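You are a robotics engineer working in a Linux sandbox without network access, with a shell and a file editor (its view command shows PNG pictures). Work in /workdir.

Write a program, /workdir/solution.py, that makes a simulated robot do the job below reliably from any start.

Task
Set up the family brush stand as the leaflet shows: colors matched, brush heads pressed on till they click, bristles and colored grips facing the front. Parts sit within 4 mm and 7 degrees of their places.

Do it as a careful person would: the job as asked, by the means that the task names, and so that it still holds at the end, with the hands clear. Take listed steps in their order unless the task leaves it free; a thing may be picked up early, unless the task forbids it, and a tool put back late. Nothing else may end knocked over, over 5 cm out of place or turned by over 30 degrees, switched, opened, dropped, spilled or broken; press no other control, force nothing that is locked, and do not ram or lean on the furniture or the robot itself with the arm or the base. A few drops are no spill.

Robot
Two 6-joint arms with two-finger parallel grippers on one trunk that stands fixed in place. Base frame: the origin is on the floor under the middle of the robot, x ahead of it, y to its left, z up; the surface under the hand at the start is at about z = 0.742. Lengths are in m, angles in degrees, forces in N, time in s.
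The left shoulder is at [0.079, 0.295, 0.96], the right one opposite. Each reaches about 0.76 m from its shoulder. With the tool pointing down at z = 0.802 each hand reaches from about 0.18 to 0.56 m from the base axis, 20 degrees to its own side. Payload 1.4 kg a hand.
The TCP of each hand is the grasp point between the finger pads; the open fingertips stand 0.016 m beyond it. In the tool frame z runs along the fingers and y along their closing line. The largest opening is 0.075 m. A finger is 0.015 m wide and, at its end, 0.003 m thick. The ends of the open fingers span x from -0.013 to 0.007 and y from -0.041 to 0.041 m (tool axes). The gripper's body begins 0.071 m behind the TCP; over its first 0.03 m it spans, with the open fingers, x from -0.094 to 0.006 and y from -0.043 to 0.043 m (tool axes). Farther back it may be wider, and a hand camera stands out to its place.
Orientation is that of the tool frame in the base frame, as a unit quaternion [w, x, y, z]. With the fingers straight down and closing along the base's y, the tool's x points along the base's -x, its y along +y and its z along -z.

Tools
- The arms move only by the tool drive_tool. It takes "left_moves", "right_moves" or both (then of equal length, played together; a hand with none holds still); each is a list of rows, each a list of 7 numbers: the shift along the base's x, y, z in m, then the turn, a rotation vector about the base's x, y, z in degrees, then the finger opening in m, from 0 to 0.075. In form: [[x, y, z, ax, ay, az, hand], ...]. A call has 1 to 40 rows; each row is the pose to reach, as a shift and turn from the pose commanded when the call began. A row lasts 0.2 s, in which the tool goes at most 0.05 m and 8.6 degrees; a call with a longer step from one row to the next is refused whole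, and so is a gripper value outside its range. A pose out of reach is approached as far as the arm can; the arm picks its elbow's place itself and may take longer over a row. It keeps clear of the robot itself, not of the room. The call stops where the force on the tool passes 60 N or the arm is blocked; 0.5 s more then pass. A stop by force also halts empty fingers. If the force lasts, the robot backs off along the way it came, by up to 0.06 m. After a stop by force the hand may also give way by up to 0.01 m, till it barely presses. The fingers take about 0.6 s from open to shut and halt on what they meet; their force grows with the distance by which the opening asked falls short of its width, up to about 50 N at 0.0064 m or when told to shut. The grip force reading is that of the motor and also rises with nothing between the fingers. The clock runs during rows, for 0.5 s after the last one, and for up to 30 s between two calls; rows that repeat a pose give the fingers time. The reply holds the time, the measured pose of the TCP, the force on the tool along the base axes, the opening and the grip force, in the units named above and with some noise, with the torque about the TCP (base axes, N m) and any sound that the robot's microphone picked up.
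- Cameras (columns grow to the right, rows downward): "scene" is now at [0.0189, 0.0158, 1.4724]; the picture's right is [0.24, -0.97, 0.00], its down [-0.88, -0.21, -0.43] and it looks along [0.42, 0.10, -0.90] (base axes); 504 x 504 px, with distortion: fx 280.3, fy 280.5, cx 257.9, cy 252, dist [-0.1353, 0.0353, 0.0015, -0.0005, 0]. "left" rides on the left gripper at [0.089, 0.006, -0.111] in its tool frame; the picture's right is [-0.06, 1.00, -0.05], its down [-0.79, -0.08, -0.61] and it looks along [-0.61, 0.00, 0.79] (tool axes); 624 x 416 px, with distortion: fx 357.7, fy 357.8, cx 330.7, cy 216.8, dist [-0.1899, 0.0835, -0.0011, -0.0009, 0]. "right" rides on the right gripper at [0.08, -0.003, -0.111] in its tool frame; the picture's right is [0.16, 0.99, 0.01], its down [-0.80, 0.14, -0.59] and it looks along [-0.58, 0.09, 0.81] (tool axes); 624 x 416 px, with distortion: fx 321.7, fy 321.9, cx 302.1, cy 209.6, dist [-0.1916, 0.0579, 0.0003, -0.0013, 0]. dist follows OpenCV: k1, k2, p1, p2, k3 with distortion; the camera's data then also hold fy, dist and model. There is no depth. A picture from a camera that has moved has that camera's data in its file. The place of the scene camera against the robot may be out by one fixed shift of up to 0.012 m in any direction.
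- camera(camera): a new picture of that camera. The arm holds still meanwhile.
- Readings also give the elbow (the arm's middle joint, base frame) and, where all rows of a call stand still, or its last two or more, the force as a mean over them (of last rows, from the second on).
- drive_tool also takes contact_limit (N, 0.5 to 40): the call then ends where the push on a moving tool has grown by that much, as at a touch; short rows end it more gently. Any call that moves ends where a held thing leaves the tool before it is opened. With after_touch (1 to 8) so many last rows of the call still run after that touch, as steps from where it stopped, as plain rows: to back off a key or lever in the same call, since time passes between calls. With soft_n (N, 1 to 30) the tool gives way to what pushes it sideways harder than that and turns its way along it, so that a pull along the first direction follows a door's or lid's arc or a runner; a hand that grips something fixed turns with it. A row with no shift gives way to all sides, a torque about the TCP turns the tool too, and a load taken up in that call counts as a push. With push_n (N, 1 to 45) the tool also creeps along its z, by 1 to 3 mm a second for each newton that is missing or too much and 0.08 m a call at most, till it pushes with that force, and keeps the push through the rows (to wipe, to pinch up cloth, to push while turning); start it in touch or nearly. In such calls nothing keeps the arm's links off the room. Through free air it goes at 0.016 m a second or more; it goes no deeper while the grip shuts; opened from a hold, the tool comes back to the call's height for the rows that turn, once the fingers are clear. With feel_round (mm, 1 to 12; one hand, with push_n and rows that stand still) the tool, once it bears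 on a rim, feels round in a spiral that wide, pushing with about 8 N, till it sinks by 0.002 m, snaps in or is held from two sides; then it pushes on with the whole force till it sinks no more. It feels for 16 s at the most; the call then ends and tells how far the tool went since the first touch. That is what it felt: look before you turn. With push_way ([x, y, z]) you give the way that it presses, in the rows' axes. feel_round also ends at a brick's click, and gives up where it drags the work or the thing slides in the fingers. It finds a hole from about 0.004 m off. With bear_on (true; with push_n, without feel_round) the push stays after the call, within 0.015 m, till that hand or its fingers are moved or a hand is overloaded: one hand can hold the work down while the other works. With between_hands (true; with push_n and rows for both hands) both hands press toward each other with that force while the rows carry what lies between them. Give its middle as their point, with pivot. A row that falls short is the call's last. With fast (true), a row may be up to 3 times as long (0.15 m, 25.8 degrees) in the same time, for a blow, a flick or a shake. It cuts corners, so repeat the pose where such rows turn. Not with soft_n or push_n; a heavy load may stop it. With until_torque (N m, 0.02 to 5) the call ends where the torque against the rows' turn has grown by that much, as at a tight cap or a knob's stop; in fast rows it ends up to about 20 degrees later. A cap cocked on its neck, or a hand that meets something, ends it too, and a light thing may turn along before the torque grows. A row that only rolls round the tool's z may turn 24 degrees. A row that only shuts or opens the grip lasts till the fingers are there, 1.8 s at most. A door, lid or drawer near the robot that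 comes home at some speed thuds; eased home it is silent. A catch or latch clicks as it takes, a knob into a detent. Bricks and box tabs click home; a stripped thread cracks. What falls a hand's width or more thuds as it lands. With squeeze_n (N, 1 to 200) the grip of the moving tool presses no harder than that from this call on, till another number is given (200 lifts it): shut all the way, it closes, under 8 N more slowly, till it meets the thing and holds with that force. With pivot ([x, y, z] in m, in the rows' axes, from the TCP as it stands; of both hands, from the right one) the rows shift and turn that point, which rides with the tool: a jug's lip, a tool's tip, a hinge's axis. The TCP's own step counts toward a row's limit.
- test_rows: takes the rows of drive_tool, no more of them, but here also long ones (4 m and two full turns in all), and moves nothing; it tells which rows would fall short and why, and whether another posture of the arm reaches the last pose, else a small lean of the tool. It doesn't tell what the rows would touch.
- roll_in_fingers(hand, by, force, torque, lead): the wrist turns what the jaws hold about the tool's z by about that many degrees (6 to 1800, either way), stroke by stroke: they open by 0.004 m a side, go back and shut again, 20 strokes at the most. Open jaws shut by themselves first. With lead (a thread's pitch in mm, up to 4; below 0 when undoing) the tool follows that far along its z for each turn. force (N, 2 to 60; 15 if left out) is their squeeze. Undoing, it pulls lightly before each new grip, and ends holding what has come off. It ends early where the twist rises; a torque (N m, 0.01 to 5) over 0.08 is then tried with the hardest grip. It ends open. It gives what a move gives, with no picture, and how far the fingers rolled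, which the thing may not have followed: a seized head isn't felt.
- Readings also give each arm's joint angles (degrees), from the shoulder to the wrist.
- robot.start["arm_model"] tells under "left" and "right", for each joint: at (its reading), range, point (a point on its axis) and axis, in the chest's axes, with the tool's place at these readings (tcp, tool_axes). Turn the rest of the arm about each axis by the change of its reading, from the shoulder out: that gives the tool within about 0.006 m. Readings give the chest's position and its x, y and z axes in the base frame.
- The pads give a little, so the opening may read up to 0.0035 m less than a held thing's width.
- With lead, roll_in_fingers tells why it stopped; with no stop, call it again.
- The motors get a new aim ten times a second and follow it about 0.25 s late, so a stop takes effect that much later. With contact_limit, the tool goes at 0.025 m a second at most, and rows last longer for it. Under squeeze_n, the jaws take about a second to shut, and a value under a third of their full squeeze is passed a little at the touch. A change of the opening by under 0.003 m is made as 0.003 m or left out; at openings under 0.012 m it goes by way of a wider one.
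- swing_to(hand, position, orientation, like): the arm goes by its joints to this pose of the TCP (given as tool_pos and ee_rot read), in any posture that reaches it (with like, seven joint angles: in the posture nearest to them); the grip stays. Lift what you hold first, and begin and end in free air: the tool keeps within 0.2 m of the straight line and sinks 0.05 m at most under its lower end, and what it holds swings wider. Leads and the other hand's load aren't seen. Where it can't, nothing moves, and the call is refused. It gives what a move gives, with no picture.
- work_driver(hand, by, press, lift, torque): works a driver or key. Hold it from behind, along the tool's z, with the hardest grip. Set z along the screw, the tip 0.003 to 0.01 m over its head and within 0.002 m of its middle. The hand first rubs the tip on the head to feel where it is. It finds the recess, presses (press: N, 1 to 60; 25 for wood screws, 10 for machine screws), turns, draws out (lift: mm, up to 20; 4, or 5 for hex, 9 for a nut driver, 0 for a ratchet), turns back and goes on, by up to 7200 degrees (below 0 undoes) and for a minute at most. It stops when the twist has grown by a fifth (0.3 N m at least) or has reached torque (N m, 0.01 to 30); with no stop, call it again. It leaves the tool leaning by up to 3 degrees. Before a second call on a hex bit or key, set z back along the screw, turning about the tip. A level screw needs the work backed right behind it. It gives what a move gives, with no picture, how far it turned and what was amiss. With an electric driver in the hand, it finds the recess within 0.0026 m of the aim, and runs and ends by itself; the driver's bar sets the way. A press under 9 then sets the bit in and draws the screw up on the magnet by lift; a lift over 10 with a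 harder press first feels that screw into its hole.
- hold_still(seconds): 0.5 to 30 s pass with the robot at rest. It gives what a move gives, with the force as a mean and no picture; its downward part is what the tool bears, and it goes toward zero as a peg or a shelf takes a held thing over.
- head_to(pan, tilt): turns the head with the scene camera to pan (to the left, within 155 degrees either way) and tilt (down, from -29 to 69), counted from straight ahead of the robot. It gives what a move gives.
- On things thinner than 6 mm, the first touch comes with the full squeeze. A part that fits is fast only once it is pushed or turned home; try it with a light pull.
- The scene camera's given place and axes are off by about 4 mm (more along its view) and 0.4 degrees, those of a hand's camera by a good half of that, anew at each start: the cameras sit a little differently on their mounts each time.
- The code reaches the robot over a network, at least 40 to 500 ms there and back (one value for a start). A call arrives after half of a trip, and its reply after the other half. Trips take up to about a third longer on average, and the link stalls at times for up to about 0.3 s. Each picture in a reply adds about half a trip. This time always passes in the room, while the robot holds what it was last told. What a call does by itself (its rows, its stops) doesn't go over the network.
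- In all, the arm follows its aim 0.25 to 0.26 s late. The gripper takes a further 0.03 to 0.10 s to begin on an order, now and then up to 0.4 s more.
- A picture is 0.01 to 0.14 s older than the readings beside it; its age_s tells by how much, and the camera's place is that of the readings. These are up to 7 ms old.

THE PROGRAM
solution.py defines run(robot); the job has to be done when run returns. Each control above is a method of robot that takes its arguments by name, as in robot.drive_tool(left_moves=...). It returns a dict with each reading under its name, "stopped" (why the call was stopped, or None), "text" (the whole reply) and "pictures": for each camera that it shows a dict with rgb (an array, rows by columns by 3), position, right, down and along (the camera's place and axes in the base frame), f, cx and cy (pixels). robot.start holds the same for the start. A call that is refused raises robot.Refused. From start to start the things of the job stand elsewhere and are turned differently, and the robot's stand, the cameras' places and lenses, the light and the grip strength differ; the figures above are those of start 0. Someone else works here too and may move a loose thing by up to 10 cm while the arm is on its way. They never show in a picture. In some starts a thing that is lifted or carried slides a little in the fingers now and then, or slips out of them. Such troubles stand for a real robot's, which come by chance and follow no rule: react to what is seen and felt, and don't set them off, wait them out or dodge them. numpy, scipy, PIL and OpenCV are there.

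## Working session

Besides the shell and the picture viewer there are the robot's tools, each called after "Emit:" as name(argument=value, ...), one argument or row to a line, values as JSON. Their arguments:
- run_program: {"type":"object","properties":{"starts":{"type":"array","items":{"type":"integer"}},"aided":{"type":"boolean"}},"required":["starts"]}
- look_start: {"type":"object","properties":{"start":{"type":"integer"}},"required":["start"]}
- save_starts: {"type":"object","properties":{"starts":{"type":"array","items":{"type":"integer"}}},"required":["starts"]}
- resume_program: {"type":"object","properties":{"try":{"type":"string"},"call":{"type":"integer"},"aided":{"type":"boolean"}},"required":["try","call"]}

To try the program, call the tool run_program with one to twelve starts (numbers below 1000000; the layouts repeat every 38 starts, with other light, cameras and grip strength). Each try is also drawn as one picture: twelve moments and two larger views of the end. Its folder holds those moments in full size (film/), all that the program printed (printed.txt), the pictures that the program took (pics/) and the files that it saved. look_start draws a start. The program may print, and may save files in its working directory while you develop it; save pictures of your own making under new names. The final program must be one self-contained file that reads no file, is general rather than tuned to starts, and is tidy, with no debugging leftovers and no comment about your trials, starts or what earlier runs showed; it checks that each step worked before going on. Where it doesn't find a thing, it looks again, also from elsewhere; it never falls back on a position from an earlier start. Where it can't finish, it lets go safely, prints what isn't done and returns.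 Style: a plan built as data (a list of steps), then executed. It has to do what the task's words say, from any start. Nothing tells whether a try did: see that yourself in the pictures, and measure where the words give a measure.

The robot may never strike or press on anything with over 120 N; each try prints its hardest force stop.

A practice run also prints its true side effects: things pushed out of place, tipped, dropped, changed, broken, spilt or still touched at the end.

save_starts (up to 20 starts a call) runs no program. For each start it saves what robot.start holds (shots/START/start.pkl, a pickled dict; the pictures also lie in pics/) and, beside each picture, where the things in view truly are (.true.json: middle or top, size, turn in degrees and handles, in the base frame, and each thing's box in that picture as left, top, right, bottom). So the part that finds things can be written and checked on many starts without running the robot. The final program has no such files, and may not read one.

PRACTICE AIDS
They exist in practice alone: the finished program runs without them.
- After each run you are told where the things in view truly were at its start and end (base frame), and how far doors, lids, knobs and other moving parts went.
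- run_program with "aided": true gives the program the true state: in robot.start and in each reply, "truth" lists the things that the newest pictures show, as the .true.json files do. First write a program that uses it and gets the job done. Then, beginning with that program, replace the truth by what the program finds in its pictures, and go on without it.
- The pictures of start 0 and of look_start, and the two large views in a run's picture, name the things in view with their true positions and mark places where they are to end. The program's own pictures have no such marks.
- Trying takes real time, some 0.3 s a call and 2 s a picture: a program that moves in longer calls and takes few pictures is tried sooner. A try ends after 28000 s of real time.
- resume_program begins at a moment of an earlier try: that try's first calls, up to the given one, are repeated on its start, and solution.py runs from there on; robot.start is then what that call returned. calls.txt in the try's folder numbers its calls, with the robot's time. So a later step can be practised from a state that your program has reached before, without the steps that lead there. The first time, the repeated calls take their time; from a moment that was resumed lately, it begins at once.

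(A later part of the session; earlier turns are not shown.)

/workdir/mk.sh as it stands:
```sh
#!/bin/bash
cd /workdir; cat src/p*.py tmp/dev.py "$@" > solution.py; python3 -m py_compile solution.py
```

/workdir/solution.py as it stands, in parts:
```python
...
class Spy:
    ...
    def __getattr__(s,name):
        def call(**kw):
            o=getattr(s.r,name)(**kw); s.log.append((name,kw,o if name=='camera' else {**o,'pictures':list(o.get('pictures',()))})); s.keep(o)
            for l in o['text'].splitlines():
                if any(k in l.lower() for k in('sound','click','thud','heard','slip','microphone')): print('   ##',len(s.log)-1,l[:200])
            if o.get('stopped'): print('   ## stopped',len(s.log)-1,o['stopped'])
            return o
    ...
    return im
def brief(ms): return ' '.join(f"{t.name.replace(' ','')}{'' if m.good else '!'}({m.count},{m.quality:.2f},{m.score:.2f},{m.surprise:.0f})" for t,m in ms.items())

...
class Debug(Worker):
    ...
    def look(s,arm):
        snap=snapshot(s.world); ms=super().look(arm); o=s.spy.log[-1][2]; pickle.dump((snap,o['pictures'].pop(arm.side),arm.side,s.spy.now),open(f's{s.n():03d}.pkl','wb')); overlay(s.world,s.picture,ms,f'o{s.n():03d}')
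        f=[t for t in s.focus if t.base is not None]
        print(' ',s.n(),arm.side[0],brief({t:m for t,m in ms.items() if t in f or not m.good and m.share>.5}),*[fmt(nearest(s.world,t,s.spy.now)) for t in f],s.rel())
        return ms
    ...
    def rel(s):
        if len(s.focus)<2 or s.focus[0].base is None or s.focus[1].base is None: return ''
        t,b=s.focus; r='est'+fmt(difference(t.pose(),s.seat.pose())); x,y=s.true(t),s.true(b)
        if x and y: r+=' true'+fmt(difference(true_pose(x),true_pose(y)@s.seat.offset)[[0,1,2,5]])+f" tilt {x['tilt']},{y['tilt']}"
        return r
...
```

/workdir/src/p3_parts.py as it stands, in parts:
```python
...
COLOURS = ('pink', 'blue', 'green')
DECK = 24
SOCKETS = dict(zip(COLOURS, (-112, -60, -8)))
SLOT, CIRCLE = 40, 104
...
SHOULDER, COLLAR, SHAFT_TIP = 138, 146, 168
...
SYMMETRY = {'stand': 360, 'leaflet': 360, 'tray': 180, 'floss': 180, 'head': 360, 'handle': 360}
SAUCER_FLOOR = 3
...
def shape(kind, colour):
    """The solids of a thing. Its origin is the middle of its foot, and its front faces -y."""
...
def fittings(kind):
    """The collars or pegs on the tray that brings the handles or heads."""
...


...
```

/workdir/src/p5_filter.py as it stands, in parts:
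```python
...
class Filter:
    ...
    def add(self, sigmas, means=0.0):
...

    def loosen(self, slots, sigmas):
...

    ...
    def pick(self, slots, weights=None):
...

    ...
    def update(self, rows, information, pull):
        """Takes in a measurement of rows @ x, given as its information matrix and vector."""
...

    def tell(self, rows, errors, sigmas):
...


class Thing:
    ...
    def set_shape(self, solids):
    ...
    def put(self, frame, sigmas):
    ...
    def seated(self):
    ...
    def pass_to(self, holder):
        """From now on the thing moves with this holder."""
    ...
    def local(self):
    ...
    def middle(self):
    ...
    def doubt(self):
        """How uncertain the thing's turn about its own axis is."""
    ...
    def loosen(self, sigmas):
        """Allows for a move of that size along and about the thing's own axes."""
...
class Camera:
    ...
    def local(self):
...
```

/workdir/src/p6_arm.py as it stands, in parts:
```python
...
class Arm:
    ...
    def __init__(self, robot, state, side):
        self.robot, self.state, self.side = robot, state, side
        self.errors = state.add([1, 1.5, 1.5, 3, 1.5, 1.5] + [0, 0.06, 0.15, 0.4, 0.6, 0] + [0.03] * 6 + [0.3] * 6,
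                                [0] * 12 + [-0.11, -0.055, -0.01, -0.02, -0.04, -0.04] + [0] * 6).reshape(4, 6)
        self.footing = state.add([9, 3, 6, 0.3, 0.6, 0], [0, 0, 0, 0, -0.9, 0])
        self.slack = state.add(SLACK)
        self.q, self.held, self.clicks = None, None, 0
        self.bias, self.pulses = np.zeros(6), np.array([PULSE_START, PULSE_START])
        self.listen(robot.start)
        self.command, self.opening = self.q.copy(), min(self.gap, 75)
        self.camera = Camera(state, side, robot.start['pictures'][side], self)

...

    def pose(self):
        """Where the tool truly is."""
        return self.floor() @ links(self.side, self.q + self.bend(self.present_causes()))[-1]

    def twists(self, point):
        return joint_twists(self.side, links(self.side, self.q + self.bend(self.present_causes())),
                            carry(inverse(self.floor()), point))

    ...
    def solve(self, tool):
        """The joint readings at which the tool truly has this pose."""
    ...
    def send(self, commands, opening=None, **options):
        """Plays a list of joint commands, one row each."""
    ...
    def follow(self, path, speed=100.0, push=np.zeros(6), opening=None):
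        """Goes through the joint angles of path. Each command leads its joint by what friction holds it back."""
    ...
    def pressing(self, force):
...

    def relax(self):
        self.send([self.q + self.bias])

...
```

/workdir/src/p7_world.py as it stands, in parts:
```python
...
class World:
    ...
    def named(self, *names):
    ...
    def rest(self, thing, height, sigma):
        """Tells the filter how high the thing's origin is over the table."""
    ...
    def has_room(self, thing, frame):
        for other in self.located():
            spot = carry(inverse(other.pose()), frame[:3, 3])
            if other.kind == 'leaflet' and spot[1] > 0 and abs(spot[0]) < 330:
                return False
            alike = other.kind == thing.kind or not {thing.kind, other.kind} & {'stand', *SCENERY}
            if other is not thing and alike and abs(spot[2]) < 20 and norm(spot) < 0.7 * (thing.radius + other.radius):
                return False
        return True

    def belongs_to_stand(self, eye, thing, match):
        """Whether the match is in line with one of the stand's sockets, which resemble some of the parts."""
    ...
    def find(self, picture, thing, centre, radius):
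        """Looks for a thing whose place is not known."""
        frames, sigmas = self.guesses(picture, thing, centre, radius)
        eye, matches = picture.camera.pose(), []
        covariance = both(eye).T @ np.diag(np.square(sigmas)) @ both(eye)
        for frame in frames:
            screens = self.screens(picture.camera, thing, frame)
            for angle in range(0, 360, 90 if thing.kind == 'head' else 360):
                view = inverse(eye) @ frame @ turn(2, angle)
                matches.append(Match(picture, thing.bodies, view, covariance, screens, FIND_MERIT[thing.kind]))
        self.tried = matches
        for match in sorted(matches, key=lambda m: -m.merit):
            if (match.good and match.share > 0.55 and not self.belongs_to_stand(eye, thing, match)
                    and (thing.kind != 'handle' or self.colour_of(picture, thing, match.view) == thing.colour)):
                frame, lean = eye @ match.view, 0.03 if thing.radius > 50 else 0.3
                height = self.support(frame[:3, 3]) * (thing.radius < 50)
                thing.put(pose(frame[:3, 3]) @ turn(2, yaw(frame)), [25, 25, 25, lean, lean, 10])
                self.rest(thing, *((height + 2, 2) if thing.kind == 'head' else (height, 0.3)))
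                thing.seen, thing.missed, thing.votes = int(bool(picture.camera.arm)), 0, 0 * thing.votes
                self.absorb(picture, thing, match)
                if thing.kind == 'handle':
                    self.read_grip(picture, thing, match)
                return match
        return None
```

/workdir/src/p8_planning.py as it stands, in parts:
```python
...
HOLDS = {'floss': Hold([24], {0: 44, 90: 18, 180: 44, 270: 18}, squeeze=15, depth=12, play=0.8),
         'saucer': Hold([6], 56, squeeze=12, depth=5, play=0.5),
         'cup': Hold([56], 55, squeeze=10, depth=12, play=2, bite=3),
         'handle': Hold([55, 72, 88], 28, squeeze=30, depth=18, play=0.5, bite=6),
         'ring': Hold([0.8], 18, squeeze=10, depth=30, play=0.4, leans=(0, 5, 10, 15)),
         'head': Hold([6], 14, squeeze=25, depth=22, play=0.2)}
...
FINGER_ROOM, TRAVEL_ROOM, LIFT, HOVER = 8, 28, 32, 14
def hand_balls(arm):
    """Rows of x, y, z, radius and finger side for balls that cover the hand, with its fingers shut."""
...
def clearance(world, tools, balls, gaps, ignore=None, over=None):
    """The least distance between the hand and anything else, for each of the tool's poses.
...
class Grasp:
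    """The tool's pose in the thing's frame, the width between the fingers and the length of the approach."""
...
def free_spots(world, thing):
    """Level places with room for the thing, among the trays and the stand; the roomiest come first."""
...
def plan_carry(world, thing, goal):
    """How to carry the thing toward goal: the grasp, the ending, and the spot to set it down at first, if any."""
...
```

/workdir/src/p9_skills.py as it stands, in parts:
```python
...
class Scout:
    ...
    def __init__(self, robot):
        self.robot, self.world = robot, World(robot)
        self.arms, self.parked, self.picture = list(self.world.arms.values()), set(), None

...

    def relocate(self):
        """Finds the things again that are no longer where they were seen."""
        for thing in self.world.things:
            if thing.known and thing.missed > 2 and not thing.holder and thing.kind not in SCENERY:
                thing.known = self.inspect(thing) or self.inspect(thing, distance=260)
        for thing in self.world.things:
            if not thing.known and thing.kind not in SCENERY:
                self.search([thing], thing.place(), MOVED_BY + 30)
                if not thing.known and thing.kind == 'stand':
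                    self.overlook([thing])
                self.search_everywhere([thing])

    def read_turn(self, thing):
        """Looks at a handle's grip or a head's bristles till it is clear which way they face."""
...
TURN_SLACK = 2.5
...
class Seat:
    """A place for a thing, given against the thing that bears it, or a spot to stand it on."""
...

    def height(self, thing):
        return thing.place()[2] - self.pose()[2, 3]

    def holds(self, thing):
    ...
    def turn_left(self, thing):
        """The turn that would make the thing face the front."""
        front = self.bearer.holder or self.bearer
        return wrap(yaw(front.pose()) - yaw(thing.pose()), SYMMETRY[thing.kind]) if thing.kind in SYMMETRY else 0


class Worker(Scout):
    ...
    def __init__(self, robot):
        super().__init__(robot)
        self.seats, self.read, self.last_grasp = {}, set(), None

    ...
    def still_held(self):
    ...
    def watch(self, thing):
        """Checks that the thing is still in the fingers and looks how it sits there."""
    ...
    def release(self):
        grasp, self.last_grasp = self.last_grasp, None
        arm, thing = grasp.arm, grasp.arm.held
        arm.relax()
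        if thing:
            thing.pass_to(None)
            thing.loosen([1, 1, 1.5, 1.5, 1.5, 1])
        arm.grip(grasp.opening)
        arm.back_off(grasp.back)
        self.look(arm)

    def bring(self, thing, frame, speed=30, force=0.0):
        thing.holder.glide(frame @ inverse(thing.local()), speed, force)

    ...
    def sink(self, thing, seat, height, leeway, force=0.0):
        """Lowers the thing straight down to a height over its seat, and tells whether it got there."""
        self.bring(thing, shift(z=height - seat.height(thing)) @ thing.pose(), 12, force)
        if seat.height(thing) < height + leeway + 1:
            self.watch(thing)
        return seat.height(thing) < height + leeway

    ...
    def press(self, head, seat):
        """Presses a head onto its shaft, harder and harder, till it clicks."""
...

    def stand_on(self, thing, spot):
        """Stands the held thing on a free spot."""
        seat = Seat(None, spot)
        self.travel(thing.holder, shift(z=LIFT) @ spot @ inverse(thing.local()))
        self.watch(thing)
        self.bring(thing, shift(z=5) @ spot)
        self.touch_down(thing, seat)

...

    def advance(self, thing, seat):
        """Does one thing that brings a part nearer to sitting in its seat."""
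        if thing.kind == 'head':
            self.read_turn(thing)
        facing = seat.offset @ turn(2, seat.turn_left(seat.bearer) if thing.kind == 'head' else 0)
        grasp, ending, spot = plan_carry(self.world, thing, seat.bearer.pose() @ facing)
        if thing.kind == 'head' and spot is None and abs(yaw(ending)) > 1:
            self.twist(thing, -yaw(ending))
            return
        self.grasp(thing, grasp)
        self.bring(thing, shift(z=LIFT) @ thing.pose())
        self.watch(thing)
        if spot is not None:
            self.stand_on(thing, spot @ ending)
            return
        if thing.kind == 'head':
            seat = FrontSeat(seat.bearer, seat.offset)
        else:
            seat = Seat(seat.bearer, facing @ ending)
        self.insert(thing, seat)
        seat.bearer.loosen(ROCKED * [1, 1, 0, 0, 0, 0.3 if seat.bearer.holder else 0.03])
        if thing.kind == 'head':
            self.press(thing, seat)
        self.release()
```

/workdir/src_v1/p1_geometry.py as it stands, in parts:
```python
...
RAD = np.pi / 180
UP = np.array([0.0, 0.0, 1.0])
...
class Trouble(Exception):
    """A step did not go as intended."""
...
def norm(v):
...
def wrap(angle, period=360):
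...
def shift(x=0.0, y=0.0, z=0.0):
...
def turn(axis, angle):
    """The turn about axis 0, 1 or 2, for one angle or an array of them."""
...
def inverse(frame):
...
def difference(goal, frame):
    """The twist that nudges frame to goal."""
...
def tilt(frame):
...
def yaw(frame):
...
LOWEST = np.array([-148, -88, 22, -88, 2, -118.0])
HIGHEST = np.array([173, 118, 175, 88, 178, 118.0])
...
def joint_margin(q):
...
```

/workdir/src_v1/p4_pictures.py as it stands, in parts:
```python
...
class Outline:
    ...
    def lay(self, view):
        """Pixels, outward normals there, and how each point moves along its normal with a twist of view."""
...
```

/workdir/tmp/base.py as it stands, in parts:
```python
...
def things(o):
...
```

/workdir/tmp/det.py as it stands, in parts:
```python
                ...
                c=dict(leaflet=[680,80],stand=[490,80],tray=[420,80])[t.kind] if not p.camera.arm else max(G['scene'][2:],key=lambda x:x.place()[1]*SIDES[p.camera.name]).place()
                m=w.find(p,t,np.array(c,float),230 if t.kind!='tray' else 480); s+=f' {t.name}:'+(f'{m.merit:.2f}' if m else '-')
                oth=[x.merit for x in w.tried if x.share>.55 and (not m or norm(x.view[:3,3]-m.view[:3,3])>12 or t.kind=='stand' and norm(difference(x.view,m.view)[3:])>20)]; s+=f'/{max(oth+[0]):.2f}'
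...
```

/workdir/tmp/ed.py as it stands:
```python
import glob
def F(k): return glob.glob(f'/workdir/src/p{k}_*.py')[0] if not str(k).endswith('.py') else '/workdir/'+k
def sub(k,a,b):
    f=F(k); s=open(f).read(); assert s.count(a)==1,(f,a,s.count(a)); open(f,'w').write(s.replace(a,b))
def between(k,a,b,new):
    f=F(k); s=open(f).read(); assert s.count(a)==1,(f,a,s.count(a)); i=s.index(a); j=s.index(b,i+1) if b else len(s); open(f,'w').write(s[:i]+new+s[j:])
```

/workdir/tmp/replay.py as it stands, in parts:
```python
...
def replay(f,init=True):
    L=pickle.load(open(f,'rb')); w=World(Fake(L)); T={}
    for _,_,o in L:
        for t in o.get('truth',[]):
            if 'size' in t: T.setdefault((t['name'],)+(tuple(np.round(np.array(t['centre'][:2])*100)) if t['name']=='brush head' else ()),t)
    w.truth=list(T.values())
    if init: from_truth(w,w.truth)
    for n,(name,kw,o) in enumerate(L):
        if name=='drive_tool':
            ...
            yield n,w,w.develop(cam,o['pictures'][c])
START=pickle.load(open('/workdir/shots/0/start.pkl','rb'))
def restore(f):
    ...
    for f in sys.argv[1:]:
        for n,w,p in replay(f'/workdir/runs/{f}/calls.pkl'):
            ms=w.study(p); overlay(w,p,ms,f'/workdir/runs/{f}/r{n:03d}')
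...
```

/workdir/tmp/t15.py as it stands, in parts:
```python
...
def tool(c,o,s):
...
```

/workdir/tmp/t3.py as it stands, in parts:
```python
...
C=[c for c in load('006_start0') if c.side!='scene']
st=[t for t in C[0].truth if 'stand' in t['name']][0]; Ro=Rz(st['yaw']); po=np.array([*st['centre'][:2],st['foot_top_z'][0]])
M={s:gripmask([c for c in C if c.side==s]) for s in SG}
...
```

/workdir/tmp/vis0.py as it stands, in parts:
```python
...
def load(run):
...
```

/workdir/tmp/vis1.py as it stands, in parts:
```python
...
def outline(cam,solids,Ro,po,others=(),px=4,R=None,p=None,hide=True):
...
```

```bash
cd /workdir && python3 - <<'E'
import sys; sys.path.insert(0,'tmp')
from ed import *
sub(6,'''    def relax(self):''','''    def bear(self, tool, force):
        """Presses down with force (N) at a pose."""
        self.send([self.solve(tool) + self.bias + self.pressing(force)] * 4)

    def back_off(self, distance):
        """Draws the fingers back, as straight as the joints allow."""
        path = self.solve(self.pose() @ shift(z=-np.linspace(0, distance, 8)[1:]))
        self.follow(np.clip(path, LOWEST, HIGHEST), 40)

    def relax(self):''')
between(9,"    def pose(self):\n        return self.bearer","    def height(",'''    def pose(self):
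        if not self.bearer:
            return self.offset
        to_front = turn(2, -yaw(self.bearer.local()) if self.bearer.seated() else 0)
        return self.bearer.pose() @ to_front @ self.offset

''')
sub(9,'''        front = self.bearer.holder or self.bearer
        return wrap(yaw(front.pose()) - yaw(thing.pose())''','''        return wrap(yaw(self.pose()) - yaw(thing.pose())''')
sub(9,"self.seats, self.read, self.last_grasp = {}, set(), None","self.seats, self.last_grasp = {}, None")
sub(9,"self.arms, self.parked, self.picture = list(self.world.arms.values()), set(), None","self.arms, self.picture = list(self.world.arms.values()), None\n        self.parked, self.read = set(), set()")
sub(9,'''        arm.back_off(grasp.back)
        self.look(arm)
''','''        arm.back_off(grasp.back)
        match = self.look(arm).get(thing)
        if thing and not (match and match.good):
            thing.missed += 3
''')
sub(9,'''                thing.known = self.inspect(thing) or self.inspect(thing, distance=260)
''','''                thing.known = self.recognise(thing)
''')
sub(9,'''    def relocate(self):''','''    def recognise(self, thing):
        """Tells whether the thing is at or near the place where it should be."""
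        for distance, leeway in ((190, 0), (240, 3), (170, 5)):
            thing.loosen([leeway] * 6 if thing.radius < 50 else [leeway, leeway, 0, 0, 0, leeway / 2])
            if self.inspect(thing, distance=distance):
                thing.missed = 0
                return True
        return False

    def relocate(self):''')
sub(9,"        self.bring(thing, shift(z=height - seat.height(thing)) @ thing.pose(), 12, force)\n","        self.bring(thing, shift(z=height - seat.height(thing)) @ thing.pose() if height else seat.pose(), 12, force)\n")
between(9,"    def advance(self",None,'''    def advance(self, thing, seat):
        """Does one thing that brings a part nearer to sitting in its seat."""
        if thing.kind == 'head':
            self.read_turn(thing)
        grasp, ending, spot = plan_carry(self.world, thing, seat.pose())
        if thing.kind == 'head' and spot is None and abs(yaw(ending)) > 1:
            self.twist(thing, -yaw(ending))
            return
        self.grasp(thing, grasp)
        self.bring(thing, shift(z=LIFT) @ thing.pose())
        self.watch(thing)
        if spot is not None:
            self.stand_on(thing, spot @ ending)
            return
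        self.insert(thing, Seat(seat.bearer, seat.offset @ ending))
        if thing.kind == 'head':
            self.press(thing, seat)
        seat.bearer.loosen([0.4, 0.4, 0, 0, 0, 1 if seat.bearer.seated() else 0.1])
        self.release()

    def fasten(self, thing, seat):
        """Tells the filter that the thing stands upright in its seat and moves with what bears it."""
        state, play = self.world.state, HOLDS[thing.kind].play
        thing.pass_to(seat.bearer)
        thing.loosen([0.3, 0.3, 0.7, 0.5, 0.5, 0])
        errors = difference(seat.offset @ turn(2, yaw(thing.local())), thing.local())
        state.tell(state.pick(thing.slots[:5]), errors[:5], [play, play, 0.2, 0.12, 0.12])
        self.seats[thing] = seat

    def work_on(self, thing, seat):
        """Does what the part needs next, and tells whether it is finished."""
        self.relocate()
        if not thing.seated():
            if not seat.holds(thing) and norm(thing.place() - seat.pose()[:3, 3]) < 15:
                self.inspect(thing)
            if not seat.holds(thing):
                self.advance(thing, seat)
                return False
            self.fasten(thing, seat)
        if thing.kind == 'handle':
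            if abs(seat.turn_left(thing)) < 20 + 2 * thing.doubt():
                self.read_turn(thing)
            if abs(seat.turn_left(thing)) > TURN_SLACK:
                self.twist(thing, seat.turn_left(thing))
                return False
        return True

    def fit(self, thing, seat):
        """Gets one part into its seat, facing the front."""
        mishaps = []
        for _ in range(20):
            try:
                if self.work_on(thing, seat):
                    return
            except Trouble as trouble:
                mishaps.append(trouble)
                if len(mishaps) > 5:
                    raise
                self.recover()
        raise Trouble(f'the {thing.name} does not sit right')

    def assemble(self, *parts):
        """Fits parts that are given as (name, name of the bearer, place on the bearer); the farthest comes first."""
        jobs = [(name, Seat(self.world.named(bearer)[0], shift(*place))) for name, bearer, place in parts]
        for name, seat in sorted(jobs, key=lambda job: -job[1].pose()[0, 3]):
            spare = [thing for thing in self.world.named(name) if thing not in self.seats]
            self.fit(min(spare, key=lambda thing: norm(thing.place() - seat.pose()[:3, 3])), seat)

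    def put_aside(self, thing):
        """Stands the held thing on the nearest free spot that its hand can reach."""
        arm, world, grasp = thing.holder, self.world, self.last_grasp
        for place in sorted(free_spots(world, thing), key=lambda place: norm(place - thing.place())):
            spots = pose(place) @ turn(2, np.arange(0, 360, 10))
            tools = spots @ inverse(thing.local())
            margin = np.min([joint_margin(arm.solve(shift(z=up) @ tools)) for up in (0, LIFT)], 0)
            merit = np.minimum(margin, clearance(world, shift(z=8) @ tools, hand_balls(arm), grasp.opening))
            if merit.max() > 3:
                self.stand_on(thing, spots[(merit + 0.01 * margin).argmax()])
                return
        raise Trouble(f'there is no place to put the {thing.name} down')

    def recover(self):
        """Gets the hand empty and free after something has gone wrong."""
        if not self.last_grasp:
            return
        thing = self.last_grasp.arm.held
        if thing and self.still_held():
            thing.holder.rise(LIFT)
            self.put_aside(thing)
        else:
            self.release()
E
sed -i 's/^    def back_off(self, distance):/    def rise(self, height):\n        self.slide(shift(z=np.linspace(0, height, 5)[1:]) @ self.pose())\n\n&/' src/p6_arm.py
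python3 - <<'E'
import sys; sys.path.insert(0,'tmp')
from ed import *
between(6,'''        """Draws the fingers back''',"    def relax(",'''        self.slide(self.pose() @ shift(z=-np.linspace(0, distance, 8)[1:]))

    def slide(self, tools):
        """Goes through the poses as closely as the joints allow."""
        self.follow(np.clip(self.solve(tools), LOWEST, HIGHEST), 40)

''')
E
cat > src/pa_plan.py <<'E'


# ---------------------------------------------------------------- the job

PLAN = [
    ('find the stand and the parts', 'survey', []),
    ('floss into its slot', 'assemble', [('floss', 'stand', (SLOT, 0, DECK))]),
    ('saucer into its circle', 'assemble', [('saucer', 'stand', (CIRCLE, 0, DECK))]),
    ('cup onto the saucer', 'assemble', [('cup', 'saucer', (0, 0, SAUCER_FLOOR))]),
    ('handles into their sockets, grips to the front', 'assemble',
     [(f'{colour} handle', 'stand', (SOCKETS[colour], 0, DECK)) for colour in COLOURS]),
    ('rings onto their handles', 'assemble',
     [(f'{colour} ring', f'{colour} handle', (0, 0, SHOULDER)) for colour in COLOURS]),
    ('heads pressed on, bristles to the front', 'assemble',
     [('head', f'{colour} handle', (0, 0, COLLAR)) for colour in COLOURS]),
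    ('hands clear', 'clear_hands', []),
]


def run(robot):
    worker = Worker(robot)
    for number, (_, action, arguments) in enumerate(PLAN):
        try:
            getattr(worker, action)(*arguments)
        except (Trouble, robot.Refused) as trouble:
            print(f'Stopped because {trouble}. Not done:', '; '.join(step[0] for step in PLAN[number:]))
            worker.give_up()
            return
E
cat >> src/p9_skills.py <<'E'

    def give_up(self):
        """Lets go safely and takes the hands away."""
        for action in (self.recover, self.clear_hands):
            try:
                action()
            except (Trouble, self.robot.Refused) as trouble:
                print(f'The hands may not be clear, because {trouble}.')
E
cat > tmp/dev.py <<'E'

import sys, pickle, time, traceback
np.set_printoptions(precision=2, suppress=True, linewidth=220)
class Spy:
    def __init__(s, robot):
        s.r=robot; s.start=dict(robot.start); s.now=[]; s.t=0
        if len(s.start.get('pictures',{}))<3: s.start['pictures']=pickle.load(open('/workdir/shots/0/start.pkl','rb'))['pictures']
        s.Refused=robot.Refused; s.log=[('start',{},robot.start)]; s.keep(robot.start); s.last=None
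    def keep(s,o):
        s.now=o.get('truth',[]); s.t=o.get('time_s',s.t)
    def __getattr__(s,name):
        def call(**kw):
            o=s.last=getattr(s.r,name)(**kw); s.log.append((name,kw,{**o,'pictures':list(o.get('pictures',()))})); s.keep(o)
            for l in o['text'].splitlines():
                if any(k in l.lower() for k in('sound','click','thud','heard','slip','microphone')): print('   ##',len(s.log)-1,l[:200])
            if o.get('stopped'): print('   ## stopped',len(s.log)-1,o['stopped'])
            return o
        return call
    def dump(s): pickle.dump(s.log,open('calls.pkl','wb'))
KIND={'stand':'stand','tray':'tray','handle':'handle','head':'head','ring':'ring','saucer':'saucer','cup':'cup','box':'floss'}
def true_of(t,truth):
    c=[x for x in truth if 'size' in x and KIND.get(x['name'].split()[-1])==t.kind and (not t.colour or x['name'].startswith(t.colour))]
    return min(c,key=lambda x:norm(true_pose(x)[:3,3]-t.place())) if c and t.base is not None else None
def nearest(w,t,truth):
    x=true_of(t,truth)
    return np.r_[t.middle()-true_pose(x)[:3,3]-(x['foot_top_z'][1]-x['foot_top_z'][0])*500*UP,wrap(yaw(t.pose())-x['yaw'],SYMMETRY[t.kind]) if t.kind in SYMMETRY else 0] if x else None
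def true_pose(t):
    k=KIND.get(t['name'].split()[-1]); T=pose(np.r_[t['centre'][:2],t['foot_top_z'][0]]*1000)@turn(2,t['yaw'])
    return T@shift(0,1.5) if k=='head' else T
def from_truth(w,truth,noise=3):
    for t in truth:
        k=KIND.get(t['name'].split()[-1])
        if not k or 'size' not in t: continue
        c=t['name'].split()[0]; th=w.add(k,c if c in COLOURS else None); T=true_pose(t); th.true=t
        lv=0.03 if k in('stand','tray') else 0.2
        th.put(T,[noise,noise,20,lv,lv,2])
        z0=[x for x in truth if 'stand' in x['name']][0]['foot_top_z'][0]
        w.state.x[w.table_slot]=z0*1000
        w.rest(th,round((t['foot_top_z'][0]-z0)*250)*4,0.1)
def overlay(w,pic,matches,name=None,S=2):
    im=cv2.resize(pic.rgb[...,::-1].astype(np.uint8),None,fx=S,fy=S,interpolation=cv2.INTER_CUBIC)
    cs,_=cv2.findContours(cv2.resize(pic.blocked,None,fx=S,fy=S).astype(np.uint8),cv2.RETR_LIST,cv2.CHAIN_APPROX_SIMPLE); cv2.drawContours(im,cs,-1,(0,255,255),1)
    for t,m in matches.items():
        if hasattr(m,'outline'):
            for u in m.outline.lay(m.view)[0]: cv2.circle(im,tuple(int(k) for k in ((u+.5)*S-.5)*8),8,(255,0,255) if m.good else (0,0,255),-1,cv2.LINE_AA,3)
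    if pic.camera.arm: im=im[::-1,::-1].copy()
    if name: cv2.putText(im,name,(5,25),0,0.8,(0,255,255),2); cv2.imwrite(name+'.jpg',im,[1,80])
    return im
def brief(ms): return ' '.join(f"{t.name.replace(' ','')}{'' if m.good else '!'}({m.count},{m.quality:.2f},{m.score:.2f},{m.surprise:.0f})" for t,m in ms.items())
def fmt(v): return '['+' '.join(f'{x:.1f}' for x in v)+']' if v is not None else '-'
Plain=Worker
class Debug(Plain):
    def __init__(s,robot):
        global K; K=s
        sys.stdout=open('out.txt','w',buffering=1); s.spy=Spy(robot); s.focus=[]; s.seat=None; s.seen={}; super().__init__(s.spy); w=s.world
        shoot,find,widely=w.shoot,w.find,w.match_widely
        def shoot2(cam):
            snap=snapshot(w,s); p=shoot(cam); pickle.dump((snap,s.spy.last['pictures'][cam.name],cam.name,s.spy.now),open(f's{s.n():03d}.pkl','wb'))
            for x in s.spy.now:
                if 'size' in x and x['name']!='brush head': s.seen[x['name']]=x
                elif 'size' in x: s.seen[tuple(np.round(np.array(x['centre'])*40))]=x
            return p
        def find2(p,t,*a,**k):
            m=find(p,t,*a,**k)
            if m: print('   found',s.n(),t.name,f'{m.merit:.2f}',fmt(t.place()),fmt(nearest(w,t,s.spy.now)))
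            return m
        def widely2(p,t,m,*a):
            r=widely(p,t,m,*a)
            if r is not m and t.kind!='tray': print('    wide',t.name,f'{m.merit:.2f},{m.surprise:.0f}->{r.merit:.2f}',fmt(difference(r.view,r.start)))
            return r
        w.shoot,w.find,w.match_widely=shoot2,find2,widely2
    def n(s): return len(s.spy.log)-1
    def look(s,arm):
        ms=super().look(arm); f=[t for t in s.focus if t.base is not None]
        print('   ',s.n(),arm.side[0],brief({t:m for t,m in ms.items() if t in f or not m.good and m.share>.5 and m.count>30 and t.kind!='tray'}),*[fmt(nearest(s.world,t,s.spy.now)) for t in f],s.rel())
        return ms
    def rel(s):
        if len(s.focus)<2: return ''
        t,b=s.focus; r='est'+fmt(difference(t.pose(),s.seat.pose())); x,y=true_of(t,s.spy.now),true_of(b,s.spy.now)
        if x and y: r+=' true'+fmt(difference(true_pose(x),true_pose(y)@s.seat.offset)[[0,1,2,5]])+f" tilt {x['tilt']},{y['tilt']}"
        return r
    def survey(s):
        super().survey(); print('SURVEY',s.n(),*[f"{t.name.replace(' ','')}{t.seen}{fmt(nearest(s.world,t,list(s.seen.values())))}" for t in s.world.things])
    def grasp(s,t,g):
        s.focus=[t]; print(' grasp',s.n(),t.name,g.arm.side,'pitch',round(np.arccos(-g.tool[2,2])/RAD),'z',round(g.tool[2,3]),'q',fmt(g.arm.solve(t.pose()@g.tool)),f'doubt {t.doubt():.1f}'); super().grasp(t,g)
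        print('   gap',round(g.arm.gap,1),'in hand',fmt(difference(inverse(t.local()),g.tool)))
    def insert(s,t,seat):
        s.focus=[t,seat.bearer]; s.seat=seat; print(' insert',s.n(),t.name,f'ending {yaw(seat.offset):.0f},{tilt(seat.offset):.0f}'); return super().insert(t,seat)
    def sink(s,t,seat,h,*a,**k):
        r=super().sink(t,seat,h,*a,**k)
        if not r: print('  BLOCKED',s.n(),t.name,f'{seat.height(t):.1f} for {h}')
        return r
    def twist(s,t,a): print(' twist',s.n(),t.name,round(a,1)); return super().twist(t,a)
    def stand_on(s,t,p): print(' stand_on',s.n(),t.name,fmt(p[:3,3])); return super().stand_on(t,p)
    def inspect(s,t,*a,**k):
        s.focus=[t]; print('  inspect',t.name,f'doubt {t.doubt():.1f}'); return super().inspect(t,*a,**k)
    def work_on(s,t,seat):
        try: r=super().work_on(t,seat)
        except Trouble as e: print('TROUBLE',s.n(),e,[f.name for f in traceback.extract_tb(e.__traceback__)][1:]); raise
        if r: s.focus=[t,seat.bearer]; s.seat=seat; print('DONE',s.n(),f'{s.spy.t:.0f}s',t.name,s.rel()); s.focus=[]
        return r
Worker=Debug; plain_run=run
def run(robot):
    try: plain_run(robot)
    except Exception: traceback.print_exc(file=sys.stdout); raise
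    finally: K.spy.dump()

def plain(o): return {k:(v.copy() if isinstance(v,np.ndarray) else v) for k,v in vars(o).items() if isinstance(v,(np.ndarray,int,float,str,bool,np.number,np.bool_)) or v is None}
def snapshot(w,k=None):
    d=dict(state=plain(w.state),w=plain(w),ov=plain(w.overview),arms={s:(plain(a),plain(a.camera)) for s,a in w.arms.items()},things=[(plain(t),t.holder and (t.holder.side if isinstance(t.holder,Arm) else w.things.index(t.holder)),len(t.solids)) for t in w.things])
    if k: d['seats']={w.things.index(t):(w.things.index(s.bearer),s.offset) for t,s in k.seats.items()}; d['parked']=[a.side for a in k.parked]; g=k.last_grasp; d['grasp']=g and (g.arm.side,g.tool,g.width,g.back)
    return d
def load_into(w,d,k=None):
    for p,h,*n in d['things']:
        t=w.add(p['kind'],p['colour']); t.known=True; vars(t).update({k:v for k,v in p.items() if k not in('radius','height')})
        if t.kind=='tray' and n and n[0]>1: t.set_shape(fittings('handle' if n[0]==4 else 'head')+shape('tray',None))
    vars(w.state).update(d['state']); vars(w).update(d['w']); vars(w.overview).update(d['ov'])
    for s,(a,c) in d['arms'].items(): vars(w.arms[s]).update(a); vars(w.arms[s].camera).update(c)
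    for t,(p,h,*_) in zip(w.things,d['things']):
        if h in w.arms: t.holder=w.arms[h]; t.holder.held=t
        elif h is not None: t.holder=w.things[h]
    if k:
        k.seats={w.things[t]:Seat(w.things[b],o) for t,(b,o) in d['seats'].items()}; k.parked={w.arms[s] for s in d['parked']}; g=d['grasp']; k.last_grasp=g and Grasp(w.arms[g[0]],*g[1:])
E
./mk.sh; df -h /workdir | tail -1; du -sh runs/021_start11 runs/021_start11/pics; ls -la runs/021_start11/s008.pkl
```

```text
/dev/vda        252G  2.2G   79G   3% /
77M	runs/021_start11
-rw-r--r-- 1 agent agent 1181652 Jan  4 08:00 runs/021_start11/s008.pkl
  File "<stdin>", line 45
    between(9,"    def advance(self",None,'''    def advance(self, thing, seat):
                                          ^
SyntaxError: unterminated triple-quoted string literal (detected at line 135)
Traceback (most recent call last):
  File "<stdin>", line 3, in <module>
  File "/workdir/tmp/ed.py", line 6, in between
    f=F(k); s=open(f).read(); assert s.count(a)==1,(f,a,s.count(a)); i=s.index(a); j=s.index(b,i+1) if b else len(s); open(f,'w').write(s[:i]+new+s[j:])
                                     ^^^^^^^^^^^^^
AssertionError: ('/workdir/src/p6_arm.py', '        """Draws the fingers back', 0)
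```

Emit:
run_program(
  starts=[0,9],
  aided=true,
)

```text
start 0: the program crashed; ended at 67 s after 27 calls; force stops 0; side effects: none; picture: runs/022_start0/film.png
truly, at the start (base frame, m): family brush stand middle [0.48, 0.104, 0.763], turned -88.0 degrees; pink toothbrush handle middle [0.41, 0.433, 0.83], turned 68.0 degrees; pink ring middle [0.416, -0.157, 0.75], turned 30.0 degrees; blue toothbrush handle middle [0.417, 0.373, 0.83], turned 4.0 degrees; blue ring middle [0.455, -0.221, 0.75], turned 125.0 degrees; green toothbrush handle middle [0.423, 0.314, 0.83], turned 24.0 degrees; green ring middle [0.41, -0.222, 0.75], turned -144.0 degrees; floss box middle [0.35, 0.494, 0.765], turned -61.0 degrees; gray drip saucer middle [0.332, -0.185, 0.753], turned -151.0 degrees; yellow rinsing cup middle [0.312, 0.346, 0.786], turned 98.0 degrees; brush head middle [0.478, -0.116, 0.783], turned -92.0 degrees; brush head middle [0.476, -0.174, 0.783], turned -89.0 degrees; brush head middle [0.469, -0.257, 0.783], turned -103.0 degrees; handle tray middle [0.352, 0.366, 0.75], turned -84.0 degrees; brush head tray middle [0.399, -0.187, 0.754], turned -98.0 degrees; toothbrush leaflet middle [0.739, 0.13, 0.874], turned -80.0 degrees
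truly, at the end (base frame, m): family brush stand middle [0.48, 0.104, 0.763], turned -88.0 degrees; pink toothbrush handle middle [0.41, 0.433, 0.83], turned 68.0 degrees; pink ring middle [0.416, -0.157, 0.75], turned 30.0 degrees; blue toothbrush handle middle [0.417, 0.373, 0.83], turned 4.0 degrees; blue ring middle [0.455, -0.221, 0.75], turned 125.0 degrees; green toothbrush handle middle [0.423, 0.314, 0.83], turned 24.0 degrees; green ring middle [0.41, -0.222, 0.75], turned -144.0 degrees; floss box middle [0.35, 0.494, 0.765], turned -61.0 degrees; gray drip saucer middle [0.332, -0.185, 0.753], turned -151.0 degrees; yellow rinsing cup middle [0.312, 0.346, 0.786], turned 98.0 degrees; brush head middle [0.478, -0.116, 0.783], turned -92.0 degrees; brush head middle [0.476, -0.174, 0.783], turned -89.0 degrees; brush head middle [0.469, -0.257, 0.783], turned -103.0 degrees; brush head tray middle [0.399, -0.187, 0.754], turned -98.0 degrees; handle tray middle [0.352, 0.366, 0.75], turned -84.0 degrees; blue pajama top middle [0.516, 0.641, 0.771], its own corners (two of the hem, then the upper outer ends) [[0.54, 0.653, 0.754], [0.516, 0.659, 0.743], [0.445, 0.72, 0.743], [0.556, 0.545, 0.757]], the middle of its top edge [0.468, 0.616, 0.743], 22% lying open
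Traceback (most recent call last):
  File "solution.py", line 1988, in run
    try: plain_run(robot)
         ~~~~~~~~~^^^^^^^
  File "solution.py", line 1880, in run
    getattr(worker, action)(*arguments)
    ~~~~~~~^^^^^^^^^^^^^^^^
AttributeError: 'Debug' object has no attribute 'assemble'

start 9: the program crashed; ended at 64 s after 25 calls; force stops 0; side effects: none; picture: runs/022_start9/film.png
truly, at the start (base frame, m): family brush stand middle [0.478, 0.051, 0.77], turned -9.0 degrees; pink toothbrush handle middle [0.505, 0.259, 0.837], turned 162.0 degrees; pink ring middle [0.457, -0.344, 0.753], turned 143.0 degrees; blue toothbrush handle middle [0.505, 0.319, 0.837], turned 41.0 degrees; blue ring middle [0.431, -0.169, 0.757], turned 94.0 degrees; green toothbrush handle middle [0.505, 0.379, 0.837], turned -46.0 degrees; green ring middle [0.364, -0.26, 0.757], turned -159.0 degrees; floss box middle [0.418, 0.39, 0.776], turned -110.0 degrees; gray drip saucer middle [0.339, -0.213, 0.761], turned -173.0 degrees; yellow rinsing cup middle [0.415, 0.27, 0.793], turned 70.0 degrees; brush head middle [0.483, -0.155, 0.794], turned -96.0 degrees; brush head middle [0.477, -0.215, 0.794], turned -96.0 degrees; brush head middle [0.471, -0.276, 0.794], turned -45.0 degrees; handle tray middle [0.44, 0.319, 0.757], turned -90.0 degrees; brush head tray middle [0.414, -0.208, 0.761], turned -96.0 degrees
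truly, at the end (base frame, m): family brush stand middle [0.478, 0.051, 0.77], turned -9.0 degrees; pink toothbrush handle middle [0.505, 0.259, 0.837], turned 162.0 degrees; pink ring middle [0.457, -0.344, 0.753], turned 143.0 degrees; blue toothbrush handle middle [0.505, 0.319, 0.837], turned 41.0 degrees; blue ring middle [0.431, -0.169, 0.757], turned 94.0 degrees; green toothbrush handle middle [0.505, 0.379, 0.837], turned -46.0 degrees; green ring middle [0.364, -0.26, 0.757], turned -159.0 degrees; floss box middle [0.418, 0.39, 0.776], turned -110.0 degrees; gray drip saucer middle [0.339, -0.213, 0.761], turned -173.0 degrees; yellow rinsing cup middle [0.415, 0.27, 0.793], turned 70.0 degrees; brush head middle [0.483, -0.155, 0.794], turned -96.0 degrees; brush head middle [0.477, -0.215, 0.794], turned -96.0 degrees; brush head middle [0.471, -0.276, 0.794], turned -45.0 degrees; brush head tray middle [0.414, -0.208, 0.761], turned -96.0 degrees; handle tray middle [0.44, 0.319, 0.757], turned -90.0 degrees
Traceback (most recent call last):
  File "solution.py", line 1988, in run
    try: plain_run(robot)
         ~~~~~~~~~^^^^^^^
  File "solution.py", line 1880, in run
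    getattr(worker, action)(*arguments)
    ~~~~~~~^^^^^^^^^^^^^^^^
AttributeError: 'Debug' object has no attribute 'assemble'
```

```bash
cd /workdir; grep -hv '^    [0-9]' runs/022_start*/out.txt | cut -c1-420
```

```text
   found 4 leaflet 2.20 [651.1 125.9 746.6] -
   found 4 stand 1.97 [479.4 112.5 748.2] [-0.6 8.5 6.2 0.7]
   found 4 tray 1.61 [399.7 -178.8 749.7] [0.7 8.2 -0.7 1.0]
   found 4 tray 1.39 [346.4 372.7 750.6] [-5.6 6.7 4.3 0.6]
   found 8 cup 2.26 [302.1 348.1 752.0] [-10.0 2.0 5.8 0.0]
   found 8 floss 1.99 [337.8 496.4 748.1] [-12.1 2.3 6.1 0.6]
   found 8 blue handle 1.61 [411.1 377.4 752.1] [-6.0 4.6 6.1 2.0]
   found 8 green handle 2.05 [413.8 316.5 751.9] [-9.3 2.7 5.9 2.0]
   found 10 pink handle 2.23 [399.8 436.0 751.4] [-10.2 3.0 5.4 -2.0]
   found 21 saucer 1.87 [322.9 -186.5 751.1] [-9.1 -1.5 4.6 0.0]
   found 21 blue ring 2.30 [447.0 -222.4 751.0] [-8.0 -1.4 5.1 0.0]
   found 21 green ring 2.47 [401.6 -222.8 751.1] [-8.4 -0.8 5.2 0.0]
   found 21 head 1.90 [462.5 -258.5 752.8] [-8.0 -1.1 7.0 0.6]
   found 21 head 1.92 [462.7 -258.3 752.8] [-7.7 -0.9 7.0 -0.4]
   found 21 head 1.93 [462.6 -258.1 752.9] [-7.9 -0.6 7.2 4.9]
   found 23 pink ring 2.15 [408.7 -157.8 750.9] [-7.3 -0.8 5.0 0.0]
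SURVEY 27 leaflet0- stand4[-8.6 2.1 4.6 0.4] tray5[-5.6 0.9 4.9 0.8] tray5[-9.1 2.1 5.0 0.5] cup5[-10.4 1.3 4.7 0.0] floss5[-11.3 2.5 4.7 0.2] saucer4[-7.3 0.2 4.3 0.0] head4[-6.4 0.7 6.1 1.3] head4[-6.5 0.6 6.2 -0.5] head4[-6.3 0.7 6.1 3.4] pinkhandle3[-9.8 3.0 4.6 1.5] pinkring3[-7.3 0.4 4.8 0.0] bluehandle4[-9.5 2.9 5.3 -1.5] bluering3[-7.0 0.3 4.9 0.0] greenhandle4[-9.6 1.7 4.6 0.0] greenring4[-7.2 0.8 4.9 0.0]
Traceback (most recent call last):
  File "solution.py", line 1988, in run
    try: plain_run(robot)
         ~~~~~~~~~^^^^^^^
  File "solution.py", line 1880, in run
    getattr(worker, action)(*arguments)
    ~~~~~~~^^^^^^^^^^^^^^^^
AttributeError: 'Debug' object has no attribute 'assemble'
   found 4 leaflet 2.21 [705.7 62.4 746.8] -
   found 4 stand 2.22 [485.2 55.9 745.8] [7.2 4.9 -3.2 0.7]
   found 4 tray 1.44 [421.8 -203.7 747.4] [7.8 4.3 -10.0 0.7]
   found 4 tray 1.24 [442.8 322.0 748.1] [2.8 3.0 -5.2 0.3]
   found 8 cup 2.08 [414.3 274.1 751.4] [-0.8 4.1 -1.8 0.0]
   found 8 floss 2.44 [415.2 394.2 751.4] [-2.8 4.2 -1.6 0.1]
   found 8 pink handle 1.92 [503.8 263.3 751.4] [-1.2 4.5 -1.6 -4.0]
   found 8 blue handle 1.52 [503.2 323.6 751.4] [-1.8 4.7 -1.6 49.0]
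   found 8 green handle 1.80 [503.0 384.4 751.4] [-2.0 5.4 -1.6 0.1]
   found 21 saucer 1.64 [343.4 -212.1 751.8] [4.4 0.9 -1.7 0.0]
   found 21 pink ring 2.42 [464.6 -342.3 747.8] [7.6 1.7 -1.1 0.0]
   found 21 blue ring 2.53 [435.6 -166.7 751.8] [4.6 2.3 -1.1 0.0]
   found 21 green ring 2.41 [369.5 -258.9 751.9] [5.5 1.1 -1.0 0.0]
   found 21 head 1.86 [486.8 -211.2 754.0] [8.4 4.0 -3.3 2.7]
   found 21 head 1.97 [492.8 -149.8 753.6] [8.3 5.3 -3.6 2.2]
   found 21 head 2.03 [492.8 -149.8 753.5] [8.3 5.3 -3.7 4.4]
SURVEY 25 leaflet0- stand6[1.7 5.7 -1.7 0.7] tray4[5.3 3.4 -1.4 0.8] tray5[1.5 6.2 -1.4 0.3] cup5[0.5 6.6 -1.9 0.0] floss5[-0.4 6.4 -1.5 -0.1] saucer3[5.0 2.4 -2.1 0.0] head3[5.7 4.4 -1.5 3.4] head3[5.2 4.5 -1.8 5.0] head3[5.3 4.6 -2.0 6.2] pinkhandle4[0.1 6.9 -1.4 1.0] pinkring3[6.5 3.5 -1.4 0.0] bluehandle4[-0.0 6.9 -1.6 19.0] bluering3[4.5 3.4 -1.6 0.0] greenhandle4[-0.7 7.1 -1.4 -0.4] greenring3[5.3 2.3 -1.3 0.0]
Traceback (most recent call last):
  File "solution.py", line 1988, in run
    try: plain_run(robot)
         ~~~~~~~~~^^^^^^^
  File "solution.py", line 1880, in run
    getattr(worker, action)(*arguments)
    ~~~~~~~^^^^^^^^^^^^^^^^
AttributeError: 'Debug' object has no attribute 'assemble'
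```

```bash
cd /workdir && python3 - <<'E'
import sys; sys.path.insert(0,'tmp')
from ed import *
sub(6,'''    def relax(self):''','''    def bear(self, tool, force):
        """Presses down with force (N) at a pose."""
        self.send([self.solve(tool) + self.bias + self.pressing(force)] * 4)

    def rise(self, height):
        self.slide(shift(z=np.linspace(0, height, 5)[1:]) @ self.pose())

    def back_off(self, distance):
        self.slide(self.pose() @ shift(z=-np.linspace(0, distance, 8)[1:]))

    def slide(self, tools):
        """Goes through the poses as closely as the joints allow."""
        self.follow(np.clip(self.solve(tools), LOWEST, HIGHEST), 40)

    def relax(self):''')
between(9,"    def pose(self):\n        return self.bearer","    def height(",'''    def pose(self):
        if not self.bearer:
            return self.offset
        to_front = turn(2, -yaw(self.bearer.local()) if self.bearer.seated() else 0)
        return self.bearer.pose() @ to_front @ self.offset

''')
sub(9,'''        front = self.bearer.holder or self.bearer
        return wrap(yaw(front.pose()) - yaw(thing.pose())''','''        return wrap(yaw(self.pose()) - yaw(thing.pose())''')
sub(9,"self.seats, self.read, self.last_grasp = {}, set(), None","self.seats, self.last_grasp = {}, None")
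sub(9,"self.arms, self.parked, self.picture = list(self.world.arms.values()), set(), None","self.arms, self.picture = list(self.world.arms.values()), None\n        self.parked, self.read = set(), set()")
sub(9,'''        arm.back_off(grasp.back)
        self.look(arm)
''','''        arm.back_off(grasp.back)
        match = self.look(arm).get(thing)
        if thing and not (match and match.good):
            thing.missed += 3
''')
sub(9,"thing.known = self.inspect(thing) or self.inspect(thing, distance=260)","thing.known = self.recognise(thing)")
sub(9,'''    def relocate(self):''','''    def recognise(self, thing):
        """Tells whether the thing is at or near the place where it should be."""
        for distance, leeway in ((190, 0), (240, 3), (170, 5)):
            thing.loosen([leeway] * 6 if thing.radius < 50 else [leeway, leeway, 0, 0, 0, leeway / 2])
            if self.inspect(thing, distance=distance):
                thing.missed = 0
                return True
        return False

    def relocate(self):''')
sub(9,"@ thing.pose(), 12, force)\n","@ thing.pose() if height else seat.pose(), 12, force)\n")
between(9,"    def advance(self","    def give_up",'''    def advance(self, thing, seat):
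        """Does one thing that brings a part nearer to sitting in its seat."""
        if thing.kind == 'head':
            self.read_turn(thing)
        grasp, ending, spot = plan_carry(self.world, thing, seat.pose())
        if thing.kind == 'head' and spot is None and abs(yaw(ending)) > 1:
            self.twist(thing, -yaw(ending))
            return
        self.grasp(thing, grasp)
        self.bring(thing, shift(z=LIFT) @ thing.pose())
        self.watch(thing)
        if spot is not None:
            self.stand_on(thing, spot @ ending)
            return
        self.insert(thing, Seat(seat.bearer, seat.offset @ ending))
        if thing.kind == 'head':
            self.press(thing, seat)
        seat.bearer.loosen([0.4, 0.4, 0, 0, 0, 1 if seat.bearer.seated() else 0.1])
        self.release()

    def fasten(self, thing, seat):
        """Tells the filter that the thing stands upright in its seat and moves with what bears it."""
        state, play = self.world.state, HOLDS[thing.kind].play
        thing.pass_to(seat.bearer)
        thing.loosen([0.3, 0.3, 0.7, 0.5, 0.5, 0])
        errors = difference(seat.offset @ turn(2, yaw(thing.local())), thing.local())
        state.tell(state.pick(thing.slots[:5]), errors[:5], [play, play, 0.2, 0.12, 0.12])
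        self.seats[thing] = seat

    def work_on(self, thing, seat):
        """Does what the part needs next, and tells whether it is finished."""
        self.relocate()
        if not thing.seated():
            if not seat.holds(thing) and norm(thing.place() - seat.pose()[:3, 3]) < 15:
                self.inspect(thing)
            if not seat.holds(thing):
                self.advance(thing, seat)
                return False
            self.fasten(thing, seat)
        if thing.kind == 'handle':
            if abs(seat.turn_left(thing)) < 20 + 2 * thing.doubt():
                self.read_turn(thing)
            if abs(seat.turn_left(thing)) > TURN_SLACK:
                self.twist(thing, seat.turn_left(thing))
                return False
        return True

    def fit(self, thing, seat):
        """Gets one part into its seat, facing the front."""
        mishaps = 0
        for _ in range(20):
            try:
                if self.work_on(thing, seat):
                    return
            except Trouble:
                mishaps += 1
                if mishaps > 5:
                    raise
                self.recover()
        raise Trouble(f'the {thing.name} does not sit right')

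    def assemble(self, *parts):
        """Fits parts that are given as (name, name of the bearer, place on the bearer); the farthest comes first."""
        jobs = [(name, Seat(self.world.named(bearer)[0], shift(*place))) for name, bearer, place in parts]
        for name, seat in sorted(jobs, key=lambda job: -job[1].pose()[0, 3]):
            spare = [thing for thing in self.world.named(name) if thing not in self.seats]
            self.fit(min(spare, key=lambda thing: norm(thing.place() - seat.pose()[:3, 3])), seat)

    def put_aside(self, thing):
        """Stands the held thing on the nearest free spot that its hand can reach."""
        arm, world, grasp = thing.holder, self.world, self.last_grasp
        for place in sorted(free_spots(world, thing), key=lambda place: norm(place - thing.place())):
            spots = pose(place) @ turn(2, np.arange(0, 360, 10))
            tools = spots @ inverse(thing.local())
            margin = np.min([joint_margin(arm.solve(shift(z=up) @ tools)) for up in (0, LIFT)], 0)
            merit = np.minimum(margin, clearance(world, shift(z=8) @ tools, hand_balls(arm), grasp.opening))
            if merit.max() > 3:
                self.stand_on(thing, spots[(merit + 0.01 * margin).argmax()])
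                return
        raise Trouble(f'there is no place to put the {thing.name} down')

    def recover(self):
        """Gets the hand empty and free after something has gone wrong."""
        if not self.last_grasp:
            return
        thing = self.last_grasp.arm.held
        if thing and self.still_held():
            thing.holder.rise(LIFT)
            self.put_aside(thing)
        else:
            self.release()

''')
sub(7,"            if (match.good and match.share > 0.55 and not self.belongs_to_stand(eye, thing, match)\n","            if (match.good and match.share > 0.55 and self.has_room(thing, eye @ match.view)\n                    and not self.belongs_to_stand(eye, thing, match)\n")
sub(7,"abs(spot[2]) < 20 and norm(spot) < 0.7 * (thing.radius + other.radius)","abs(spot[2]) < 20 and norm(spot) < 8 + 0.55 * (thing.radius + other.radius)")
E
./mk.sh
```

```text
(no output)
```

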